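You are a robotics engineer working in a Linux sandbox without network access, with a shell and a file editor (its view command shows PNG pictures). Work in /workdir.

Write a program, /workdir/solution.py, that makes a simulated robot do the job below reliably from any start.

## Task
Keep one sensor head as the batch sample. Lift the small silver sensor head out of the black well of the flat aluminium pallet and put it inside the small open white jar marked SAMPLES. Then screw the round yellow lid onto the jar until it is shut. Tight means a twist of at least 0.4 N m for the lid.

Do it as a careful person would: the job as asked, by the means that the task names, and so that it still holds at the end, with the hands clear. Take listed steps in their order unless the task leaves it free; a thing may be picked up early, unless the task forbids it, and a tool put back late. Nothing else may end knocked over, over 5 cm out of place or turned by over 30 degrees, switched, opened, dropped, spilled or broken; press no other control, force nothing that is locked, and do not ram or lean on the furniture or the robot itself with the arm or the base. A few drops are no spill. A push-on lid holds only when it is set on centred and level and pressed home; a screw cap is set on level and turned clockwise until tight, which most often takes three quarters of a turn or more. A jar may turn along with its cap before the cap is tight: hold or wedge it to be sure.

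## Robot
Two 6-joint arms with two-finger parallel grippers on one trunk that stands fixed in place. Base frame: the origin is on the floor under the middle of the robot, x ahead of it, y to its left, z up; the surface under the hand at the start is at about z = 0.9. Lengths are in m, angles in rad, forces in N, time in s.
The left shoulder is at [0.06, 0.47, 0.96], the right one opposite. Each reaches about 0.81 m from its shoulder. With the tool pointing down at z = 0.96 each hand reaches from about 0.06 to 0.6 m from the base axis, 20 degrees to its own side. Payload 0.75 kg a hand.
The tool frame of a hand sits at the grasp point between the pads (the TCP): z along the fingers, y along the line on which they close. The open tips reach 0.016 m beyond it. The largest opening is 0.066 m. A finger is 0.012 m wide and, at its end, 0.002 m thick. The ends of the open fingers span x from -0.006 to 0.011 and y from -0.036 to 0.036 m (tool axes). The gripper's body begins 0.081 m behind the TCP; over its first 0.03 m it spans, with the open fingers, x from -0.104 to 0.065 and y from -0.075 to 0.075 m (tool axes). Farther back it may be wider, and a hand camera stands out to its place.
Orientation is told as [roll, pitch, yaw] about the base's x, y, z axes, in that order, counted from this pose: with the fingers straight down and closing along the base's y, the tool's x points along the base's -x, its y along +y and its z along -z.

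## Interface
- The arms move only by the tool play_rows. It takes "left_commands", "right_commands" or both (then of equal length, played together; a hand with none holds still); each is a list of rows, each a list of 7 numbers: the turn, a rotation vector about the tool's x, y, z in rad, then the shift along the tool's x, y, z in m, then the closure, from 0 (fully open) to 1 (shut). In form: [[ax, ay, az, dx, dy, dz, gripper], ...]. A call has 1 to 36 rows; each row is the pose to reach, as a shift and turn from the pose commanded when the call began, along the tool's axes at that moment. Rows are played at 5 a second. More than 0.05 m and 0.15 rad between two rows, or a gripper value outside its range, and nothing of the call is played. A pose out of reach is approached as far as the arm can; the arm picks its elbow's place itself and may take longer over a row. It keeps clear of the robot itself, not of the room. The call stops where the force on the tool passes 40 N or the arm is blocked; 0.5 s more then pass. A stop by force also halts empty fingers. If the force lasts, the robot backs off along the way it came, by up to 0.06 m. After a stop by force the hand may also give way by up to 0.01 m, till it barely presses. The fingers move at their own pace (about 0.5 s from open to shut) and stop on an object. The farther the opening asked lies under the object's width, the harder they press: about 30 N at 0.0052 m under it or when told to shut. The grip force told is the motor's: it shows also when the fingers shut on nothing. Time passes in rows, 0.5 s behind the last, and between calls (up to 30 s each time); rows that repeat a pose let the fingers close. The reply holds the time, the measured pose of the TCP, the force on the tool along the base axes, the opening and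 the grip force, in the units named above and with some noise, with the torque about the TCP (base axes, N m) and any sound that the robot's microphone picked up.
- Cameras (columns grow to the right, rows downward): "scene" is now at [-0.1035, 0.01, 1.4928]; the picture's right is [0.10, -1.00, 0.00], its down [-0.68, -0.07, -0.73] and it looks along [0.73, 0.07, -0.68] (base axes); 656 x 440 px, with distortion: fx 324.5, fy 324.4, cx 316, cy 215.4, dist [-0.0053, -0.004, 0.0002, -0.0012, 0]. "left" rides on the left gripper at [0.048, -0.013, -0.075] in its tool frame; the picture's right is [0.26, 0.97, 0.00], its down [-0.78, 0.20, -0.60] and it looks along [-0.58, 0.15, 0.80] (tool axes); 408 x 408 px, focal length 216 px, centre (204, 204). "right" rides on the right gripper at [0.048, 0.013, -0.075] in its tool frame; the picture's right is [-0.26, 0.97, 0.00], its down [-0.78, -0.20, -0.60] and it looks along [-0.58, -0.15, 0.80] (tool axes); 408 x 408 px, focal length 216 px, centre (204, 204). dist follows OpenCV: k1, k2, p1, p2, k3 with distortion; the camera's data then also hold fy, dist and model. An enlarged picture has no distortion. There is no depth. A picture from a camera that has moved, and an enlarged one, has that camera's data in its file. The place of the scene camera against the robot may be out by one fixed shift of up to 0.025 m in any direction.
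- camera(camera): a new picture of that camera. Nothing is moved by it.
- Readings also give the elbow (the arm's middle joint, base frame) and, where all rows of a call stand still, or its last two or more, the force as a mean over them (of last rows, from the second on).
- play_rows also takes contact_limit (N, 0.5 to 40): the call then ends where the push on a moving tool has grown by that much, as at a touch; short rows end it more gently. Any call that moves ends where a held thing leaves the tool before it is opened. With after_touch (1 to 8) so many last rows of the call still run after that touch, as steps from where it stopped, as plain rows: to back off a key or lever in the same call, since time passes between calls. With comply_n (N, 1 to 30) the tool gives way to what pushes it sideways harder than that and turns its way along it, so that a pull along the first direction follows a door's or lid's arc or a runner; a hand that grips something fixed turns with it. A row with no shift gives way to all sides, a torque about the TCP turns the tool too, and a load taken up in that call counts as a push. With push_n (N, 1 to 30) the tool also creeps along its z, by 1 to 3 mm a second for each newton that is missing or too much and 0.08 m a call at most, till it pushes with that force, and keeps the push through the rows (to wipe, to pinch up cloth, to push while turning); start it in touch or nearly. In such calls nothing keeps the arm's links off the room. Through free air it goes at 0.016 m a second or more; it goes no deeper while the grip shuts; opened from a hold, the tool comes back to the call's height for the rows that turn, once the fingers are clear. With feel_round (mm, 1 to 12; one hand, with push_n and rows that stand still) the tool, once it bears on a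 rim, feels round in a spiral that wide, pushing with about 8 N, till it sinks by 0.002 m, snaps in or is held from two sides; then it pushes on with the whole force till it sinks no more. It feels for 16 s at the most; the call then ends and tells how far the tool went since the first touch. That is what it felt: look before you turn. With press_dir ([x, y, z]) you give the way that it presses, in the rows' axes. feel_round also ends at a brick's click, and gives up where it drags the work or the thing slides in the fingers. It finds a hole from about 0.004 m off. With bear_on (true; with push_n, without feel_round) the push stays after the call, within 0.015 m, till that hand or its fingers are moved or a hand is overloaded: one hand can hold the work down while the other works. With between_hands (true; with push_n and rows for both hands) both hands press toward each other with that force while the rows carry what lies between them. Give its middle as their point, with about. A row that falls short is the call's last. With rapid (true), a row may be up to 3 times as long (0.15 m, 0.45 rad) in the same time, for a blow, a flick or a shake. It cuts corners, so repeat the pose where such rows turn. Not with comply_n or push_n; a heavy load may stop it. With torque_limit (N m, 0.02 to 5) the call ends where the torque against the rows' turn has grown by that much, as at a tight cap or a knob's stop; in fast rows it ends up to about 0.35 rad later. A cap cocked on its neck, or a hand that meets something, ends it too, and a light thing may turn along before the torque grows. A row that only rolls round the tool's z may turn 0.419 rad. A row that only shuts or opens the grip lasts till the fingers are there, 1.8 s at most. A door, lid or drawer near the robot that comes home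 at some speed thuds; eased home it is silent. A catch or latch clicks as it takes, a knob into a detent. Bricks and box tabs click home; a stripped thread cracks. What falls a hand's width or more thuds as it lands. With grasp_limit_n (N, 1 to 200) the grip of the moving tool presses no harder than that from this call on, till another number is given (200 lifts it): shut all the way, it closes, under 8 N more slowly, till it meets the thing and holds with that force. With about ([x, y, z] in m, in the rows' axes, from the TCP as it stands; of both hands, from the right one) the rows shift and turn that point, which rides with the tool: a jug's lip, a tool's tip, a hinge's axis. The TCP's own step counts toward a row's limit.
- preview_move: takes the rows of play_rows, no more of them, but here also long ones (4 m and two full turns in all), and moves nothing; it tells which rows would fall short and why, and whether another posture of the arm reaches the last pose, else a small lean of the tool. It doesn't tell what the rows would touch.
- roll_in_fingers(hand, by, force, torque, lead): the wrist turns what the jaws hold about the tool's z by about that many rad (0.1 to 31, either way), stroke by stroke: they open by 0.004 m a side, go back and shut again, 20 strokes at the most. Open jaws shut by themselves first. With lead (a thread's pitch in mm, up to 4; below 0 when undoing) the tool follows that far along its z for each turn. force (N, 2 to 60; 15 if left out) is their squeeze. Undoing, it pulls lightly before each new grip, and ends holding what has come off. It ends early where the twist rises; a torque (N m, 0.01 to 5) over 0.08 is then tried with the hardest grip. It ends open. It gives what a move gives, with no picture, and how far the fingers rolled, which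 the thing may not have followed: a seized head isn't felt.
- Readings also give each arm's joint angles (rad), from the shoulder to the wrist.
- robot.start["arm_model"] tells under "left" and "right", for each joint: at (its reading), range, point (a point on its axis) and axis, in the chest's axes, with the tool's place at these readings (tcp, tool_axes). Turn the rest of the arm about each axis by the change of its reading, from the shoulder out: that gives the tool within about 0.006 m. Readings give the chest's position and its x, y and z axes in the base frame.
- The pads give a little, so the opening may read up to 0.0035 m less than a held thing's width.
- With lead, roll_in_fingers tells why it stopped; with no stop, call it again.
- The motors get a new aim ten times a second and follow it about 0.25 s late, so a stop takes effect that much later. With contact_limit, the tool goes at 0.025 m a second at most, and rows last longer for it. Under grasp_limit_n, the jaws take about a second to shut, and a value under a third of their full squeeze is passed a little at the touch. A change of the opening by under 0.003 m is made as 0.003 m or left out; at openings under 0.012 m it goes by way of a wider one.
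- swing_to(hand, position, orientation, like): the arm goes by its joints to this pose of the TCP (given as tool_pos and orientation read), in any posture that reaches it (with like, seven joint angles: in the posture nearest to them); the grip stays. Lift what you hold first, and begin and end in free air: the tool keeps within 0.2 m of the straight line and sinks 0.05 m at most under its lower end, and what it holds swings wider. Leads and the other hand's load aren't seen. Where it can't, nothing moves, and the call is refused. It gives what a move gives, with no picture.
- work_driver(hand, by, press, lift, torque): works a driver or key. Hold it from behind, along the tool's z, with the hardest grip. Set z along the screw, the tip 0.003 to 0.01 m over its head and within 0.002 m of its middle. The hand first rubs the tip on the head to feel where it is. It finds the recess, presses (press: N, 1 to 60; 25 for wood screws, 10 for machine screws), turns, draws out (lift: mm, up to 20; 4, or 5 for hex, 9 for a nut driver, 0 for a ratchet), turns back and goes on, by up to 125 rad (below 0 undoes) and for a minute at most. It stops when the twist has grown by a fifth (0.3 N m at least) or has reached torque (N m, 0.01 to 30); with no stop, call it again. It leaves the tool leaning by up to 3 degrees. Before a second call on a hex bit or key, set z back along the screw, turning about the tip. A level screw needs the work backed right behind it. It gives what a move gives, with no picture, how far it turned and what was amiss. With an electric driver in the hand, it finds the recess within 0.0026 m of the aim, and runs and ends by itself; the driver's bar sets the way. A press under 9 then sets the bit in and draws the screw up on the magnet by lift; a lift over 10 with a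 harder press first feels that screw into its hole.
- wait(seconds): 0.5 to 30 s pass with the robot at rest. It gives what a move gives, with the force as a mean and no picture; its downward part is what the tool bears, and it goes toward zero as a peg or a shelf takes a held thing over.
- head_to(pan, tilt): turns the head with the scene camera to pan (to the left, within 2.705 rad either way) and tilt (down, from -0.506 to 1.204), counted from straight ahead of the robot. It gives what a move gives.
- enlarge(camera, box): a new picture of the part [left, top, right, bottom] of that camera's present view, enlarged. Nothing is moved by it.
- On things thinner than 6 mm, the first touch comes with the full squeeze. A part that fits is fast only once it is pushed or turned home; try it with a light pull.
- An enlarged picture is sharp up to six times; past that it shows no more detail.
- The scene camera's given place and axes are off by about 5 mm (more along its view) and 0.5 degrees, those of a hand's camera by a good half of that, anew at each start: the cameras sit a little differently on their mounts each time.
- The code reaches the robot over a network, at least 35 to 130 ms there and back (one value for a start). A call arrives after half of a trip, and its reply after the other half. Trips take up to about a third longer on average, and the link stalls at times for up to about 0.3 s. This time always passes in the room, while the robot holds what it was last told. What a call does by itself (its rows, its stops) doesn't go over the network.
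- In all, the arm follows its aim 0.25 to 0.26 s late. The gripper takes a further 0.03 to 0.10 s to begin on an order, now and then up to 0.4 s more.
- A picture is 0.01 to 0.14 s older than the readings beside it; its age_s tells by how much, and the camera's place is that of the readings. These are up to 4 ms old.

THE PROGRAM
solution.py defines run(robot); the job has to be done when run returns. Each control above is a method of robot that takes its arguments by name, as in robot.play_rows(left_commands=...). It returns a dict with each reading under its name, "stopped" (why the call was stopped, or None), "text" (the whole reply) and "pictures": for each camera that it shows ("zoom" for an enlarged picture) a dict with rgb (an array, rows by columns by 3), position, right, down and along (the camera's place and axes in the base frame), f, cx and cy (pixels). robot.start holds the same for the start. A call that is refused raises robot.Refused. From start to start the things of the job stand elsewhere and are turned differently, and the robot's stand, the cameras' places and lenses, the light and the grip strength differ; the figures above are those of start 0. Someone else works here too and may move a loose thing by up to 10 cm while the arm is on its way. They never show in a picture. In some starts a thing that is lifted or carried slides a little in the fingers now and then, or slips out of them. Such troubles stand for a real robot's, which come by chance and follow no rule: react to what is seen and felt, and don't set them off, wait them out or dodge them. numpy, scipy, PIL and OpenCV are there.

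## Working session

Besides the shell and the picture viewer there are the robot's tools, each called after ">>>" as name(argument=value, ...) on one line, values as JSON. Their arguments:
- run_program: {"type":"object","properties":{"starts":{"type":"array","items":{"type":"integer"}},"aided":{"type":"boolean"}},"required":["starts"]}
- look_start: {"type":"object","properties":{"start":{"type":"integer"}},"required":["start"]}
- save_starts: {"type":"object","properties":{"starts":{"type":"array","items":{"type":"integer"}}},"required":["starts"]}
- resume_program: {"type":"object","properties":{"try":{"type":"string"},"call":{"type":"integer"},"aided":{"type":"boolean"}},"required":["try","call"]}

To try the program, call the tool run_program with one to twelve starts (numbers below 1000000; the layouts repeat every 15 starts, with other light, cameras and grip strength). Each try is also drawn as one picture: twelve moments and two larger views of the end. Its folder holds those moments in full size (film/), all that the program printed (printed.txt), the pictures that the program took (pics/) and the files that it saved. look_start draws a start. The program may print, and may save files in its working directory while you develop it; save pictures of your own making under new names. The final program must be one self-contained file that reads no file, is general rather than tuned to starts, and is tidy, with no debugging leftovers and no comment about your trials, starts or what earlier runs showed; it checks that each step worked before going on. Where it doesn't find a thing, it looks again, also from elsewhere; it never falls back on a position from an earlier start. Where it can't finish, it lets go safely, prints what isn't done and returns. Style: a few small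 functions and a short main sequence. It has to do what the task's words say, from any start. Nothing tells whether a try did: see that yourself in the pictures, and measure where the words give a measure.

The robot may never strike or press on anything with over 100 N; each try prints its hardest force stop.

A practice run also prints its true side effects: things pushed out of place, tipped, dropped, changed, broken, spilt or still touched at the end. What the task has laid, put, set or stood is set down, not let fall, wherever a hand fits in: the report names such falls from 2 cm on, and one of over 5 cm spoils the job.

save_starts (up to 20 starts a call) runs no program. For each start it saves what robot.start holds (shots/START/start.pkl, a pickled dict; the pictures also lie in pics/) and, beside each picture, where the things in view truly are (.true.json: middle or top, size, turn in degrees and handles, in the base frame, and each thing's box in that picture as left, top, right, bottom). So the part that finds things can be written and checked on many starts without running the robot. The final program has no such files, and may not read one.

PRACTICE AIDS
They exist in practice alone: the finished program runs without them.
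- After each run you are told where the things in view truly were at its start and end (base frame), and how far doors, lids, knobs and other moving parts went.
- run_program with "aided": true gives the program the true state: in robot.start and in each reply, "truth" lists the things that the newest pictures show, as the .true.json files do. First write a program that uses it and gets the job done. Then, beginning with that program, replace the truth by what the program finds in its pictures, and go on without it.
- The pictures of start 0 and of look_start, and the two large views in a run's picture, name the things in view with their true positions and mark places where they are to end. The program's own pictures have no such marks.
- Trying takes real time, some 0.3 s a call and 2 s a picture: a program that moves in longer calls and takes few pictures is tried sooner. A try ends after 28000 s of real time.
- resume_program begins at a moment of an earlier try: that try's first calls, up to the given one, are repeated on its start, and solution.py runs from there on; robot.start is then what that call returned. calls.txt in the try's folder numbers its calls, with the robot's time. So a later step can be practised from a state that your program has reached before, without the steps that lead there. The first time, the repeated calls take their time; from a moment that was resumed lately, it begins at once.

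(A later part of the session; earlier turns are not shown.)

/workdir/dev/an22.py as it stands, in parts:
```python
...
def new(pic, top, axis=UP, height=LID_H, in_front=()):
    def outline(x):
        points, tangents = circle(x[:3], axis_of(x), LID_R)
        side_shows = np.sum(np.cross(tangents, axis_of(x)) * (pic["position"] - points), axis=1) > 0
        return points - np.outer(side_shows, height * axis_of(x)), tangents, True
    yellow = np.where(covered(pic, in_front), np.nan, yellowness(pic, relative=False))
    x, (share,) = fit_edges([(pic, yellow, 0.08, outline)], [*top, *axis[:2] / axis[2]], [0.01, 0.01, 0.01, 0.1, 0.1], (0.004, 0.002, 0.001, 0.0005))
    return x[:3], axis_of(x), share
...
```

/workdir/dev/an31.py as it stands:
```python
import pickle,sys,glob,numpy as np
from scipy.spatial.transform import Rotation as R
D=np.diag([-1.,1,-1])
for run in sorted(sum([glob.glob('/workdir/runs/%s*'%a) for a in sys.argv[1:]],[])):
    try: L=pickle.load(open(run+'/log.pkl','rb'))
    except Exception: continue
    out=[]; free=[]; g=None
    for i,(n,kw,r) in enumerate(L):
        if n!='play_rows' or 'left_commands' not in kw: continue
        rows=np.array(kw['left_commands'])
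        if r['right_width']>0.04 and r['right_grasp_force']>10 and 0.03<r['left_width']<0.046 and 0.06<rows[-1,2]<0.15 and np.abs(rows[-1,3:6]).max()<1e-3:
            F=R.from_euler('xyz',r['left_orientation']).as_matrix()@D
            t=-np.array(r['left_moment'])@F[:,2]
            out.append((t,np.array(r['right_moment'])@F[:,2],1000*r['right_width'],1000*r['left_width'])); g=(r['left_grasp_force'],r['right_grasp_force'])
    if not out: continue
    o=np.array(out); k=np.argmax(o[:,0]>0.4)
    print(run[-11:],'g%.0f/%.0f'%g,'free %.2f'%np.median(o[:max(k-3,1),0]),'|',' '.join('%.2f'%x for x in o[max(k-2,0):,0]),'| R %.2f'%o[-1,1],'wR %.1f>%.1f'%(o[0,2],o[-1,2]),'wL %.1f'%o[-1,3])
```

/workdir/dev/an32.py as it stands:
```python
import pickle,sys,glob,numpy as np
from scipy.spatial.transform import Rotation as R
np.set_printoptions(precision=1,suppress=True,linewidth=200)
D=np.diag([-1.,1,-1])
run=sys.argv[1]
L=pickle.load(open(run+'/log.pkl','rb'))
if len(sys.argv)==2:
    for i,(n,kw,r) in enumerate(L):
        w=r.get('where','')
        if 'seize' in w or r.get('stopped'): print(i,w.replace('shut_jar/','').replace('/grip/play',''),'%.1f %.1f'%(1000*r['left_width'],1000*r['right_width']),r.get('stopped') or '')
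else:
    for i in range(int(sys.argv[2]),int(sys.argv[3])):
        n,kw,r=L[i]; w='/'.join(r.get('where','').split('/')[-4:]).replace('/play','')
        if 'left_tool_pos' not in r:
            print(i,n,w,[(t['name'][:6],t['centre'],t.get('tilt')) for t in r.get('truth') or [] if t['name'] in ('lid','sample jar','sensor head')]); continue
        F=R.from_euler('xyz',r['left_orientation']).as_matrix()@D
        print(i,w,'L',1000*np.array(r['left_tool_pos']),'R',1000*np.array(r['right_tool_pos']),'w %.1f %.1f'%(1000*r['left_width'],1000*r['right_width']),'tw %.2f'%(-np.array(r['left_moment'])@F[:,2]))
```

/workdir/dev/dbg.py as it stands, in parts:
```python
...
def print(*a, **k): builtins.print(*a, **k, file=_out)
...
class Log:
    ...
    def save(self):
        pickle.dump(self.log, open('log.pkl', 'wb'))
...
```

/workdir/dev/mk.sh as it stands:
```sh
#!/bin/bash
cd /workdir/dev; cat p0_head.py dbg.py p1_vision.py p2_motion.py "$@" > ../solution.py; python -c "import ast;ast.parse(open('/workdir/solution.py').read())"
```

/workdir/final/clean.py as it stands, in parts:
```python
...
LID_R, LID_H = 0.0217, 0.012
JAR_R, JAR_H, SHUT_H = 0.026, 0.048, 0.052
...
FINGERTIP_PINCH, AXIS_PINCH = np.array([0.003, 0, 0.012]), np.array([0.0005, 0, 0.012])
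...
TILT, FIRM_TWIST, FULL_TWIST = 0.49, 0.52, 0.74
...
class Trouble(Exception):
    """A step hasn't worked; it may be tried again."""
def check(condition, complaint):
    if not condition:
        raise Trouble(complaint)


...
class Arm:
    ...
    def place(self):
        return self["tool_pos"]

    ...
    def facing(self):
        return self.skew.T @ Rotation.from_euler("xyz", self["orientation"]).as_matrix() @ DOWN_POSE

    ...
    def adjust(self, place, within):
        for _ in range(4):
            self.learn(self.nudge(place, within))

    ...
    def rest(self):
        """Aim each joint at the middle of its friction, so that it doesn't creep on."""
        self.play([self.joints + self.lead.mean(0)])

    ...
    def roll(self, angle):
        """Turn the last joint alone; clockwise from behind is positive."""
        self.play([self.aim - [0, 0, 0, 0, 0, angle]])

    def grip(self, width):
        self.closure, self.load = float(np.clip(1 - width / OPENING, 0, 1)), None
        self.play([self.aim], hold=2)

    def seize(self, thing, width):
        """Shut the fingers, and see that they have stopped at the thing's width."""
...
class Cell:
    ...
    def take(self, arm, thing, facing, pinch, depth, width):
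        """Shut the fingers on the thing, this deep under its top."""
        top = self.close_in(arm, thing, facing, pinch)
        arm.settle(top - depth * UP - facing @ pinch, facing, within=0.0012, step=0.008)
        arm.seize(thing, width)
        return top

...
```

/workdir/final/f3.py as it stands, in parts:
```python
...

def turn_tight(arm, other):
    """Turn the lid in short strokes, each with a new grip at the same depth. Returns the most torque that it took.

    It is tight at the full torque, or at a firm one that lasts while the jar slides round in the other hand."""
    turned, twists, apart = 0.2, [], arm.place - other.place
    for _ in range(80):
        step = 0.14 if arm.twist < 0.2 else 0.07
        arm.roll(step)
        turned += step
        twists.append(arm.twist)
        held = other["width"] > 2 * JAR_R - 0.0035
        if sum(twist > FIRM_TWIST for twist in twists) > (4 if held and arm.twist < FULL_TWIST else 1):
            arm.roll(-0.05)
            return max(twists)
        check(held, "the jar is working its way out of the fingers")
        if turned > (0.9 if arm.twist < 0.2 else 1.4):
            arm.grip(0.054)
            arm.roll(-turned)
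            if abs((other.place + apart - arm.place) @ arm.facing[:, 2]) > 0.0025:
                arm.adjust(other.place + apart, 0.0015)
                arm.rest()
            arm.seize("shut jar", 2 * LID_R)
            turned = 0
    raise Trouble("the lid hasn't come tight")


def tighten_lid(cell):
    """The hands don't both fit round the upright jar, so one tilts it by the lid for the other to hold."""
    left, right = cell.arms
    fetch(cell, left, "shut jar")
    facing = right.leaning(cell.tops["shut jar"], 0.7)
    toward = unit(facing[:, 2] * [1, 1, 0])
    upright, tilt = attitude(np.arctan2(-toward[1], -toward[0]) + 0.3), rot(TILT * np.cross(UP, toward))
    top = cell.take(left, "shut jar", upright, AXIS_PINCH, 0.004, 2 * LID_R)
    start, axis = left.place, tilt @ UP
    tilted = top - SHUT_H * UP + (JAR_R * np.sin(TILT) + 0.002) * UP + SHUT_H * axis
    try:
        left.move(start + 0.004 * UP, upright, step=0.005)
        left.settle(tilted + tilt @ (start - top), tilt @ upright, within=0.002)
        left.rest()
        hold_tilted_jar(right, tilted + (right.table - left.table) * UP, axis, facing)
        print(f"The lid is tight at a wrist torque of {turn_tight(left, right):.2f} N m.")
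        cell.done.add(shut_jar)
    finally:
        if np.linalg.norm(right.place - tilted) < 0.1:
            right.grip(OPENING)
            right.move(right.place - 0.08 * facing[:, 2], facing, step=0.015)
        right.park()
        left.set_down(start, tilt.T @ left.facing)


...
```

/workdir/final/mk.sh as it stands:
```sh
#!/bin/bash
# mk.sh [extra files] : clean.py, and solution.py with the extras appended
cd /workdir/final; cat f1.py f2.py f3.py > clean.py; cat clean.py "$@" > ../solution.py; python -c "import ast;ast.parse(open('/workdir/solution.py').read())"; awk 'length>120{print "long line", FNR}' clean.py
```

```bash
cd /workdir; python dev/an32.py runs/041_start90 ; python dev/an32.py runs/041_start90 225 290
```

```text
34 fill_jar/fetch/carry/take/seize 50.6 66.0 
72 fill_jar/take_head/seize 65.8 19.9 
118 start_lid/take_lid/take/seize 42.7 66.0 
223 tighten_lid/take/seize 42.2 66.0 
235 tighten_lid/hold_tilted_jar/seize 42.2 50.6 
243 tighten_lid/turn_tight/seize 42.2 50.6 
253 tighten_lid/turn_tight/seize 42.2 50.6 
263 tighten_lid/turn_tight/seize 42.0 50.6 
273 tighten_lid/turn_tight/seize 42.0 50.6 
286 tighten_lid/turn_tight/seize 0.0 50.6 
287 tighten_lid/turn_tight/seize 63.4 50.6 
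313 start_lid/take/seize 42.7 65.5 
344 tighten_lid/take/seize 42.5 65.5 
357 tighten_lid/hold_tilted_jar/seize 42.5 50.4 
387 return_jar/carry/take/seize 50.6 65.5 
225 tighten_lid/settle/move L [391.9 104.2 976.5] R [ 273.5 -383.4 1144.2] w 42.2 66.0 tw -0.04
226 settle/adjust/nudge L [389.9 105.3 971. ] R [ 273.5 -383.4 1144.2] w 42.2 66.0 tw -0.01
227 shut_jar/tighten_lid/rest L [389.1 105.8 970.6] R [ 273.5 -383.4 1144.2] w 42.2 66.0 tw 0.02
228 tighten_lid/hold_tilted_jar/grip L [389.5 105.6 970.6] R [ 273.5 -383.4 1144.2] w 42.2 66.0 tw -0.01
229 hold_tilted_jar/settle/move L [389.4 105.6 970.6] R [ 372.9    7.8 1022.1] w 42.2 66.0 tw -0.02
230 hold_tilted_jar/settle/move L [389.4 105.6 970.6] R [377.9  39.1 982.8] w 42.2 66.0 tw 0.01
231 enlarge tighten_lid/hold_tilted_jar/zoom/enlarge [('sensor', [0.389, 0.091, 0.919], 27), ('sample', [0.388, 0.087, 0.938], 27), ('lid', [0.389, 0.098, 0.96], 27)]
232 hold_tilted_jar/settle/move L [389.4 105.6 970.7] R [383.5  46.8 970.2] w 42.2 66.0 tw 0.01
233 enlarge tighten_lid/hold_tilted_jar/zoom/enlarge [('sensor', [0.389, 0.091, 0.919], 27), ('sample', [0.388, 0.087, 0.938], 27), ('lid', [0.389, 0.098, 0.96], 27)]
234 hold_tilted_jar/settle/move L [389.4 105.5 970.8] R [389.8  69.3 939.5] w 42.2 66.0 tw 0.01
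235 hold_tilted_jar/seize/grip L [390.1 106.1 971. ] R [389.9  70.4 939.6] w 42.2 50.6 tw 0.07
236 tighten_lid/turn_tight/roll L [389.8 106.6 971.4] R [389.6  71.  940. ] w 42.2 50.6 tw 0.17
237 tighten_lid/turn_tight/roll L [389.9 106.6 971.4] R [389.7  71.1 940.1] w 42.2 50.6 tw 0.15
238 tighten_lid/turn_tight/roll L [389.8 106.6 971.3] R [389.9  71.2 940.1] w 42.2 50.6 tw 0.11
239 tighten_lid/turn_tight/roll L [389.8 106.6 971.3] R [390.   71.3 940.2] w 42.2 50.6 tw 0.04
240 tighten_lid/turn_tight/roll L [389.9 106.8 971.2] R [390.1  71.4 940.2] w 42.2 50.6 tw 0.00
241 tighten_lid/turn_tight/grip L [389.7 106.2 971.7] R [390.1  71.5 940.1] w 54.2 50.6 tw -0.04
242 tighten_lid/turn_tight/roll L [389.8 105.5 972. ] R [390.1  71.4 939.9] w 54.2 50.6 tw -0.04
243 turn_tight/seize/grip L [390. 106. 972.] R [389.6  71.8 939.8] w 42.2 50.6 tw -0.01
244 tighten_lid/turn_tight/roll L [389.9 106.3 971.7] R [389.4  72.1 939.8] w 42.2 50.6 tw 0.07
245 tighten_lid/turn_tight/roll L [389.7 106.2 971.6] R [389.5  72.1 939.7] w 42.2 50.6 tw 0.11
246 tighten_lid/turn_tight/roll L [389.6 106.2 971.6] R [389.7  72.1 939.8] w 42.2 50.6 tw 0.04
247 tighten_lid/turn_tight/roll L [389.5 106.1 971.5] R [390.   72.  939.7] w 42.2 50.6 tw 0.13
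248 tighten_lid/turn_tight/roll L [389.5 106.1 971.4] R [390.2  71.9 939.7] w 42.2 50.6 tw 0.08
249 tighten_lid/turn_tight/roll L [389.4 106.1 971.3] R [390.4  71.8 939.7] w 42.2 50.6 tw 0.07
250 tighten_lid/turn_tight/roll L [389.3 106.1 971.4] R [390.5  72.  940. ] w 42.2 50.6 tw 0.04
251 tighten_lid/turn_tight/grip L [389.7 105.7 971.5] R [390.4  72.  939.8] w 54.2 50.6 tw 0.01
252 tighten_lid/turn_tight/roll L [389.8 105.2 971.8] R [390.4  71.7 939.2] w 54.2 50.6 tw -0.01
253 turn_tight/seize/grip L [389.9 105.9 971.8] R [389.3  72.4 939. ] w 42.2 50.6 tw 0.02
254 tighten_lid/turn_tight/roll L [389.4 106.  972. ] R [389.1  72.7 939.1] w 42.2 50.6 tw 0.05
255 tighten_lid/turn_tight/roll L [389.3 105.8 972. ] R [389.3  72.6 939.1] w 42.2 50.6 tw 0.13
256 tighten_lid/turn_tight/roll L [389.2 105.7 971.9] R [389.6  72.5 939.2] w 42.2 50.6 tw 0.17
257 tighten_lid/turn_tight/roll L [389.1 105.7 971.8] R [389.8  72.4 939.2] w 42.2 50.6 tw 0.16
258 tighten_lid/turn_tight/roll L [388.8 105.7 971.7] R [390.1  72.3 939.2] w 42.2 50.6 tw 0.08
259 tighten_lid/turn_tight/roll L [388.8 105.7 971.5] R [390.4  72.1 939.2] w 42.2 50.6 tw 0.03
260 tighten_lid/turn_tight/roll L [388.9 105.8 971.4] R [390.6  71.9 939.1] w 42.2 50.6 tw 0.15
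261 tighten_lid/turn_tight/grip L [389.5 105.6 971.7] R [390.3  71.9 938.8] w 54.2 50.6 tw -0.02
262 tighten_lid/turn_tight/roll L [389.7 105.3 972.1] R [390.2  71.8 938.7] w 54.2 50.6 tw -0.05
263 turn_tight/seize/grip L [390.4 106.1 972.2] R [389.6  72.2 938.4] w 42.0 50.6 tw -0.02
264 tighten_lid/turn_tight/roll L [390.1 105.9 972.2] R [389.7  72.2 938.4] w 42.0 50.6 tw 0.06
265 tighten_lid/turn_tight/roll L [389.6 106.1 972.3] R [389.5  72.4 938.5] w 42.0 50.6 tw 0.18
266 tighten_lid/turn_tight/roll L [389.4 105.9 972.2] R [389.8  72.2 938.5] w 42.0 50.6 tw 0.12
267 tighten_lid/turn_tight/roll L [389.2 105.9 972.2] R [390.   72.1 938.6] w 42.0 50.6 tw 0.02
268 tighten_lid/turn_tight/roll L [389.1 105.7 972.3] R [390.6  71.9 938.7] w 42.0 50.6 tw 0.02
269 tighten_lid/turn_tight/roll L [389.1 105.8 972.2] R [390.9  71.7 938.7] w 42.0 50.6 tw 0.13
270 tighten_lid/turn_tight/roll L [389.2 105.8 971.9] R [391.4  71.3 938.9] w 42.0 50.6 tw 0.11
271 tighten_lid/turn_tight/grip L [389.7 105.2 972. ] R [391.1  71.4 938.8] w 54.0 50.6 tw -0.04
272 tighten_lid/turn_tight/roll L [389.8 105.1 972.3] R [390.8  71.6 937.9] w 54.0 50.6 tw 0.06
273 turn_tight/seize/grip L [390.5 106.3 971.7] R [390.3  71.8 937.9] w 42.0 50.6 tw -0.07
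274 tighten_lid/turn_tight/roll L [390.4 106.5 971.6] R [390.5  71.8 938. ] w 42.0 50.6 tw 0.09
275 tighten_lid/turn_tight/roll L [390.3 106.4 971.6] R [390.6  71.8 938.1] w 42.0 50.6 tw 0.12
276 tighten_lid/turn_tight/roll L [390.2 106.3 971.6] R [390.7  71.8 938.1] w 42.0 50.6 tw 0.01
277 tighten_lid/turn_tight/roll L [390.  106.3 971.5] R [390.8  71.8 938.2] w 42.0 50.6 tw 0.06
278 tighten_lid/turn_tight/roll L [389.8 106.2 971.9] R [390.8  71.8 938.2] w 42.0 50.6 tw 0.16
279 tighten_lid/turn_tight/roll L [389.8 106.2 971.9] R [391.   71.8 938.4] w 42.0 50.6 tw 0.36
280 tighten_lid/turn_tight/roll L [389.8 106.2 971.8] R [391.1  71.8 938.4] w 42.0 50.6 tw 0.52
281 tighten_lid/turn_tight/roll L [389.8 106.2 971.9] R [391.1  71.8 938.4] w 42.0 50.6 tw 0.62
282 tighten_lid/turn_tight/roll L [389.8 105.4 972. ] R [391.2  71.3 938.4] w 42.2 50.6 tw 0.36
283 tighten_lid/turn_tight/roll L [388.9 104.1 972.4] R [391.5  71.1 938.2] w 41.8 50.6 tw 0.06
284 tighten_lid/turn_tight/grip L [389.2 104.5 972.3] R [391.4  71.1 938. ] w 53.8 50.6 tw 0.09
285 tighten_lid/turn_tight/roll L [390.  104.6 972. ] R [391.   71.4 937.5] w 53.8 50.6 tw -0.06
286 turn_tight/seize/grip L [393.9 107.7 972.8] R [386.1  73.  935.2] w 0.0 50.6 tw -0.07
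287 turn_tight/seize/grip L [391.6 105.4 973.5] R [389.1  71.5 935.2] w 63.4 50.6 tw 0.02
288 shut_jar/tighten_lid/grip L [391.6 105.4 973.5] R [389.   71.8 935.4] w 63.4 65.5 tw -0.01
289 shut_jar/tighten_lid/move L [391.5 105.3 973.6] R [379.2  21.5 978.9] w 63.4 65.5 tw -0.01
```

```bash
cd /workdir; cat dev/an28.py; python dev/an28.py 033 041; python dev/an31.py 033 041
```

```text
import pickle,sys,glob,numpy as np
from scipy.spatial.transform import Rotation as R
np.set_printoptions(precision=1,suppress=True,linewidth=200)
D=np.diag([-1.,1,-1])
for run in sorted(sum([glob.glob('/workdir/runs/%s*'%a) for a in sys.argv[1:]],[])):
    L=pickle.load(open(run+'/log.pkl','rb')); out=[]; ref=None
    for i,(n,kw,r) in enumerate(L):
        if n!='play_rows': continue
        if r['right_width']>0.048 and r['right_grasp_force']>10 and r['left_width']<0.056 and abs(np.array(r['left_tool_pos'])-r['right_tool_pos']).max()<0.07:
            F=R.from_euler('xyz',r['left_orientation']).as_matrix()@D
            if ref is None: ref=(np.array(r['left_tool_pos']),np.array(r['right_tool_pos']),F); w0=r['left_width']
            if 'left_commands' in kw and len(kw['left_commands'])==3 and np.abs(np.array(kw['left_commands'])[-1,:6]).max()<1e-3 and kw['left_commands'][-1][6]==1:
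                out.append('%d L%.1f R%.1f w%.1f'%(i,1000*(r['left_tool_pos']-ref[0])@ref[2][:,2],1000*(r['right_tool_pos']-ref[1])@ref[2][:,2],1000*r['left_width']))
        elif r['right_width']>0.06: ref=None
    print(run[-11:],' | '.join(out))
033_start73 208 L-0.4 R-0.4 w42.5 | 218 L-0.9 R-0.3 w42.7 | 228 L-1.2 R0.1 w42.7 | 238 L-0.9 R0.7 w42.5
033_start77 165 L0.0 R0.8 w42.4 | 181 L0.1 R1.5 w42.4
033_start80 192 L-0.1 R-0.6 w42.4
033_start82 166 L-0.3 R-0.9 w42.6
033_start83 216 L-1.5 R-1.2 w42.4 | 226 L-1.8 R-1.3 w42.6
033_start85 196 L-0.8 R-0.3 w42.6
033_start86 178 L-0.3 R-0.2 w42.7
033_start87 175 L-0.2 R0.6 w42.7
033_start88 189 L-0.4 R-1.4 w42.4 | 199 L-1.0 R-1.9 w42.6 | 209 L-1.1 R-1.2 w42.8 | 219 L-0.6 R-0.6 w42.4
033_start89 200 L-0.4 R0.9 w42.3 | 210 L0.1 R1.9 w42.2
41_start102 170 L-0.3 R-0.9 w42.8
41_start109 180 L0.0 R0.5 w42.8 | 190 L-0.2 R1.1 w42.8 | 200 L-0.3 R1.8 w42.5 | 210 L-0.2 R2.3 w42.2 | 235 L-0.3 R8.0 w0.0
041_start90 243 L-0.9 R-0.8 w42.2 | 253 L-0.6 R-0.3 w42.2 | 263 L-1.1 R0.3 w42.0 | 273 L-0.7 R0.9 w42.0 | 286 L-2.6 R3.2 w0.0
041_start91 181 L-0.9 R-0.4 w42.6
041_start92 170 L-0.1 R0.5 w42.5
041_start93 201 L-0.9 R0.9 w42.9
033_start73 g33/33 free 0.08 | 0.02 0.28 0.41 0.61 0.73 0.76 | R 0.53 wR 50.6>50.6 wL 42.7
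033_start77 g27/22 free 0.12 | 0.28 0.34 0.47 0.60 0.47 0.58 0.52 0.74 0.77 | R 0.44 wR 50.8>49.2 wL 42.4
033_start80 g33/31 free 0.14 | 0.14 0.39 0.49 0.51 0.67 0.70 0.72 0.88 | R 0.51 wR 49.8>49.2 wL 42.4
033_start82 g32/30 free 0.10 | 0.14 0.25 0.46 0.58 0.64 0.73 0.79 | R 0.66 wR 49.8>49.0 wL 42.6
033_start83 g26/23 free 0.13 | 0.32 0.40 0.65 0.56 0.61 0.82 | R 0.45 wR 50.7>49.4 wL 42.6
033_start85 g28/28 free 0.06 | 0.25 0.37 0.56 0.64 0.75 | R 0.49 wR 50.0>50.0 wL 42.6
033_start86 g30/29 free 0.09 | 0.18 0.38 0.51 0.67 0.89 | R 0.51 wR 49.9>49.9 wL 42.7
033_start87 g32/28 free 0.02 | -0.04 0.26 0.51 0.46 0.50 0.44 0.53 0.64 0.71 0.78 | R 0.61 wR 50.8>49.2 wL 42.7
033_start88 g33/33 free 0.08 | 0.11 0.18 0.43 0.48 0.60 0.78 | R 0.49 wR 49.2>49.2 wL 42.4
033_start89 g33/33 free 0.12 | 0.10 0.20 0.41 0.62 0.73 0.81 | R 0.56 wR 50.4>50.3 wL 42.2
41_start102 g33/33 free 0.02 | 0.25 0.36 0.53 0.57 0.69 0.76 | R 0.58 wR 49.2>49.2 wL 42.8
41_start109 g26/22 free 0.07 | 0.26 0.33 0.41 0.48 0.23 0.28 0.47 0.56 0.23 0.37 0.39 0.40 0.46 0.29 0.40 0.53 0.20 0.59 0.33 0.44 0.44 0.55 0.74 0.79 | R 0.56 wR 50.7>49.3 wL 42.5
041_start90 g33/33 free 0.09 | 0.16 0.36 0.52 0.62 0.36 0.06 0.70 0.82 | R 0.48 wR 50.6>50.4 wL 42.5
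041_start91 g25/24 free 0.14 | 0.16 0.24 0.47 0.51 0.57 0.74 0.88 | R 0.54 wR 49.9>49.6 wL 42.6
041_start92 g31/30 free 0.07 | 0.26 0.40 0.45 0.54 0.65 0.71 0.81 | R 0.49 wR 50.3>50.2 wL 42.5
041_start93 g33/33 free 0.11 | 0.14 0.37 0.57 0.58 0.78 | R 0.42 wR 49.1>49.1 wL 42.9
```

```bash
cd /workdir; cat dev/sh2.py; for r in 041_start90 041_start109 041_start91 041_start93; do echo $r; grep -n "enlarge" runs/$r/calls.txt | grep -c . ; ls runs/$r/pics | tail -22 | tr '\n' ' '; echo; done; sed -n 228,236p runs/041_start90/calls.txt
```

```text
import sys,glob,os
from PIL import Image, ImageDraw
run=sys.argv[1]; a,b=int(sys.argv[2]),int(sys.argv[3]); cols=int(sys.argv[4]) if len(sys.argv)>4 else 4; w=int(sys.argv[5]) if len(sys.argv)>5 else 380
fs=[f for f in sorted(glob.glob(run+'/pics/*.png'),key=lambda f:int(os.path.basename(f).split('_')[0])) if a<=int(os.path.basename(f).split('_')[0])<=b]
rows=(len(fs)+cols-1)//cols
S=Image.new('RGB',(cols*w,rows*w))
for i,f in enumerate(fs):
    im=Image.open(f).convert('RGB'); im.thumbnail((w,w)) if max(im.size)>w else None
    if max(im.size)<w: im=im.resize((w,int(w*im.size[1]/im.size[0])))
    ImageDraw.Draw(im).text((3,3),os.path.basename(f),fill=(255,0,0))
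    S.paste(im,(i%cols*w,i//cols*w))
S.save('/workdir/pics/s.png'); print(len(fs))
041_start90
70
393_zoom.json 393_zoom.png 395_zoom.json 395_zoom.png 415_left.json 415_left.png 416_zoom.json 416_zoom.png 418_left.json 418_left.png 419_zoom.json 419_zoom.png 421_zoom.json 421_zoom.png 423_zoom.json 423_zoom.png 427_zoom.json 427_zoom.png 442_left.json 442_left.png 443_zoom.json 443_zoom.png 
041_start109
51
290_zoom.json 290_zoom.png 297_zoom.json 297_zoom.png 316_left.json 316_left.png 317_zoom.json 317_zoom.png 319_zoom.json 319_zoom.png 322_zoom.json 322_zoom.png 329_zoom.json 329_zoom.png 347_zoom.json 347_zoom.png 349_zoom.json 349_zoom.png 373_left.json 373_left.png 374_zoom.json 374_zoom.png 
041_start91
41
140_zoom.json 140_zoom.png 151_zoom.json 151_zoom.png 166_left.json 166_left.png 167_zoom.json 167_zoom.png 170_zoom.json 170_zoom.png 173_zoom.json 173_zoom.png 178_zoom.json 178_zoom.png 191_zoom.json 191_zoom.png 197_zoom.json 197_zoom.png 236_left.json 236_left.png 237_zoom.json 237_zoom.png 
041_start93
48
217_zoom.json 217_zoom.png 220_zoom.json 220_zoom.png 260_left.json 260_left.png 261_zoom.json 261_zoom.png 263_left.json 263_left.png 264_zoom.json 264_zoom.png 267_zoom.json 267_zoom.png 269_zoom.json 269_zoom.png 274_zoom.json 274_zoom.png 290_left.json 290_left.png 291_zoom.json 291_zoom.png 
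228 264.8 s play_rows
229 269.6 s play_rows
230 270.8 s play_rows
231 270.8 s enlarge
232 272.1 s play_rows
233 272.1 s enlarge
234 274.0 s play_rows
235 275.4 s play_rows
236 276.6 s play_rows
```

```bash
cd /workdir; cat > dev/sh3.py <<'E'
import sys,glob,os,pickle
from PIL import Image, ImageDraw
# sheet of the last picture taken in a function of given name, for several runs
key=sys.argv[1]; runs=sorted(sum([glob.glob('/workdir/runs/%s*'%a) for a in sys.argv[2:]],[]))
ims=[]
for run in runs:
    try: L=pickle.load(open(run+'/log.pkl','rb'))
    except Exception: continue
    fs=sorted([f for f in glob.glob(run+'/pics/*.png') if not os.path.basename(f).startswith('000')],key=lambda f:int(os.path.basename(f).split('_')[0]))
    idx=[i for i,(n,kw,r) in enumerate(L) if n in('enlarge','camera')]
    ks=[k for k,i in enumerate(idx) if key in L[i][2].get('where','')]
    off=len(fs)-len(idx)
    if len(ks)>1: ims.append((run,fs[ks[1]+off]))
w=400; cols=4
S=Image.new('RGB',(cols*w,(len(ims)+cols-1)//cols*w))
for i,(run,f) in enumerate(ims):
    im=Image.open(f).convert('RGB').resize((w,w)); ImageDraw.Draw(im).text((3,3),run[-12:]+' '+os.path.basename(f),fill=(255,0,0)); S.paste(im,(i%cols*w,i//cols*w))
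S.save('/workdir/pics/s.png'); print(len(ims))
E
python dev/sh3.py hold_tilted 041 033_start73 033_start77
```

```text
6
```

View /workdir/pics/s.png

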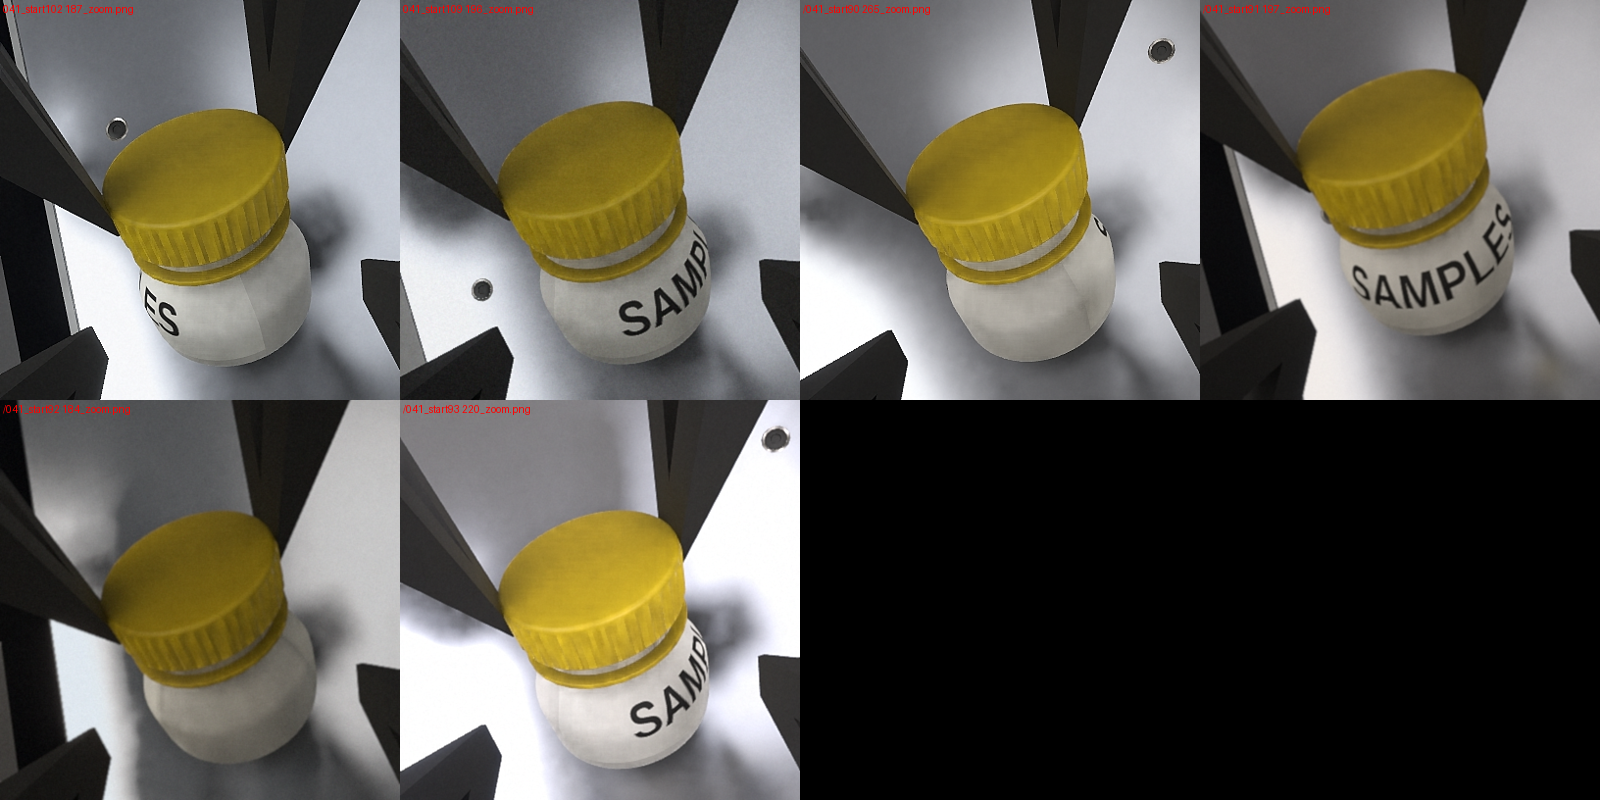

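```bash
cd /workdir/final; python - <<'E'
s=open('f3.py').read()
old=s[s.index("def turn_tight"):s.index("def tighten_lid")]
new='''def regrip_lid(arm, back, place):
    """Open, turn back, and grip the lid again with the tool about as deep as this place."""
    arm.grip(0.054)
    arm.roll(-back)
    if abs((place - arm.place) @ arm.facing[:, 2]) > 0.0025:
        arm.adjust(place, 0.0015)
        arm.rest()
    arm.seize("shut jar", 2 * LID_R)


def turn_tight(arm, other):
    """Turn the lid in short strokes, each with a new grip. Returns the most torque that it took.

    It is tight at the full torque, or at a firm one that lasts while the jar slides round in the other hand."""
    turned, peak, twists, apart = 0.2, 0, [], arm.place - other.place
    for _ in range(80):
        step = 0.14 if arm.twist < 0.2 else 0.07
        arm.roll(step)
        turned, peak = turned + step, max(peak, arm.twist)
        twists.append(arm.twist)
        held = other["width"] > 2 * JAR_R - 0.0035
        if sum(twist > FIRM_TWIST for twist in twists) > (4 if held and arm.twist < FULL_TWIST else 1):
            arm.roll(-0.05)
            return max(twists)
        check(held, "the jar is working its way out of the fingers")
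        check(peak < 0.45 or arm.twist > 0.55 * peak, "the fingers are slipping on the lid")
        if turned > (0.9 if arm.twist < 0.2 else 1.4):
            regrip_lid(arm, turned, other.place + apart)
            turned = peak = 0
    raise Trouble("the lid hasn't come tight")


'''
s=s.replace(old,new)
s=s.replace('top = cell.take(left, "shut jar", upright, AXIS_PINCH, 0.004, 2 * LID_R)','top = cell.take(left, "shut jar", upright, AXIS_PINCH, 0.0062, 2 * LID_R)')
open('f3.py','w').write(s)
E
./mk.sh tail.py; cat tail.py
```

```text
import pickle as _pickle
_run = run
class _Log:
    def __init__(self, robot):
        self.robot = robot; self.start = robot.start; self.Refused = robot.Refused; self.log = [('start', {}, robot.start)]
    def __getattr__(self, name):
        def call(**kw):
            import sys
            f, where = sys._getframe(1), []
            while f and f.f_code.co_name != 'run': where.append(f.f_code.co_name); f = f.f_back
            r = getattr(self.robot, name)(**kw)
            self.log.append((name, kw, dict(r, where='/'.join(where[::-1]), pictures={k: {a: b for a, b in v.items() if a != 'rgb'} for k, v in (r.get('pictures') or {}).items()})))
            return r
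        return call
def run(robot):
    robot = _Log(robot)
    try:
        _run(robot)
    finally:
        _pickle.dump(robot.log, open('log.pkl', 'wb'))
```

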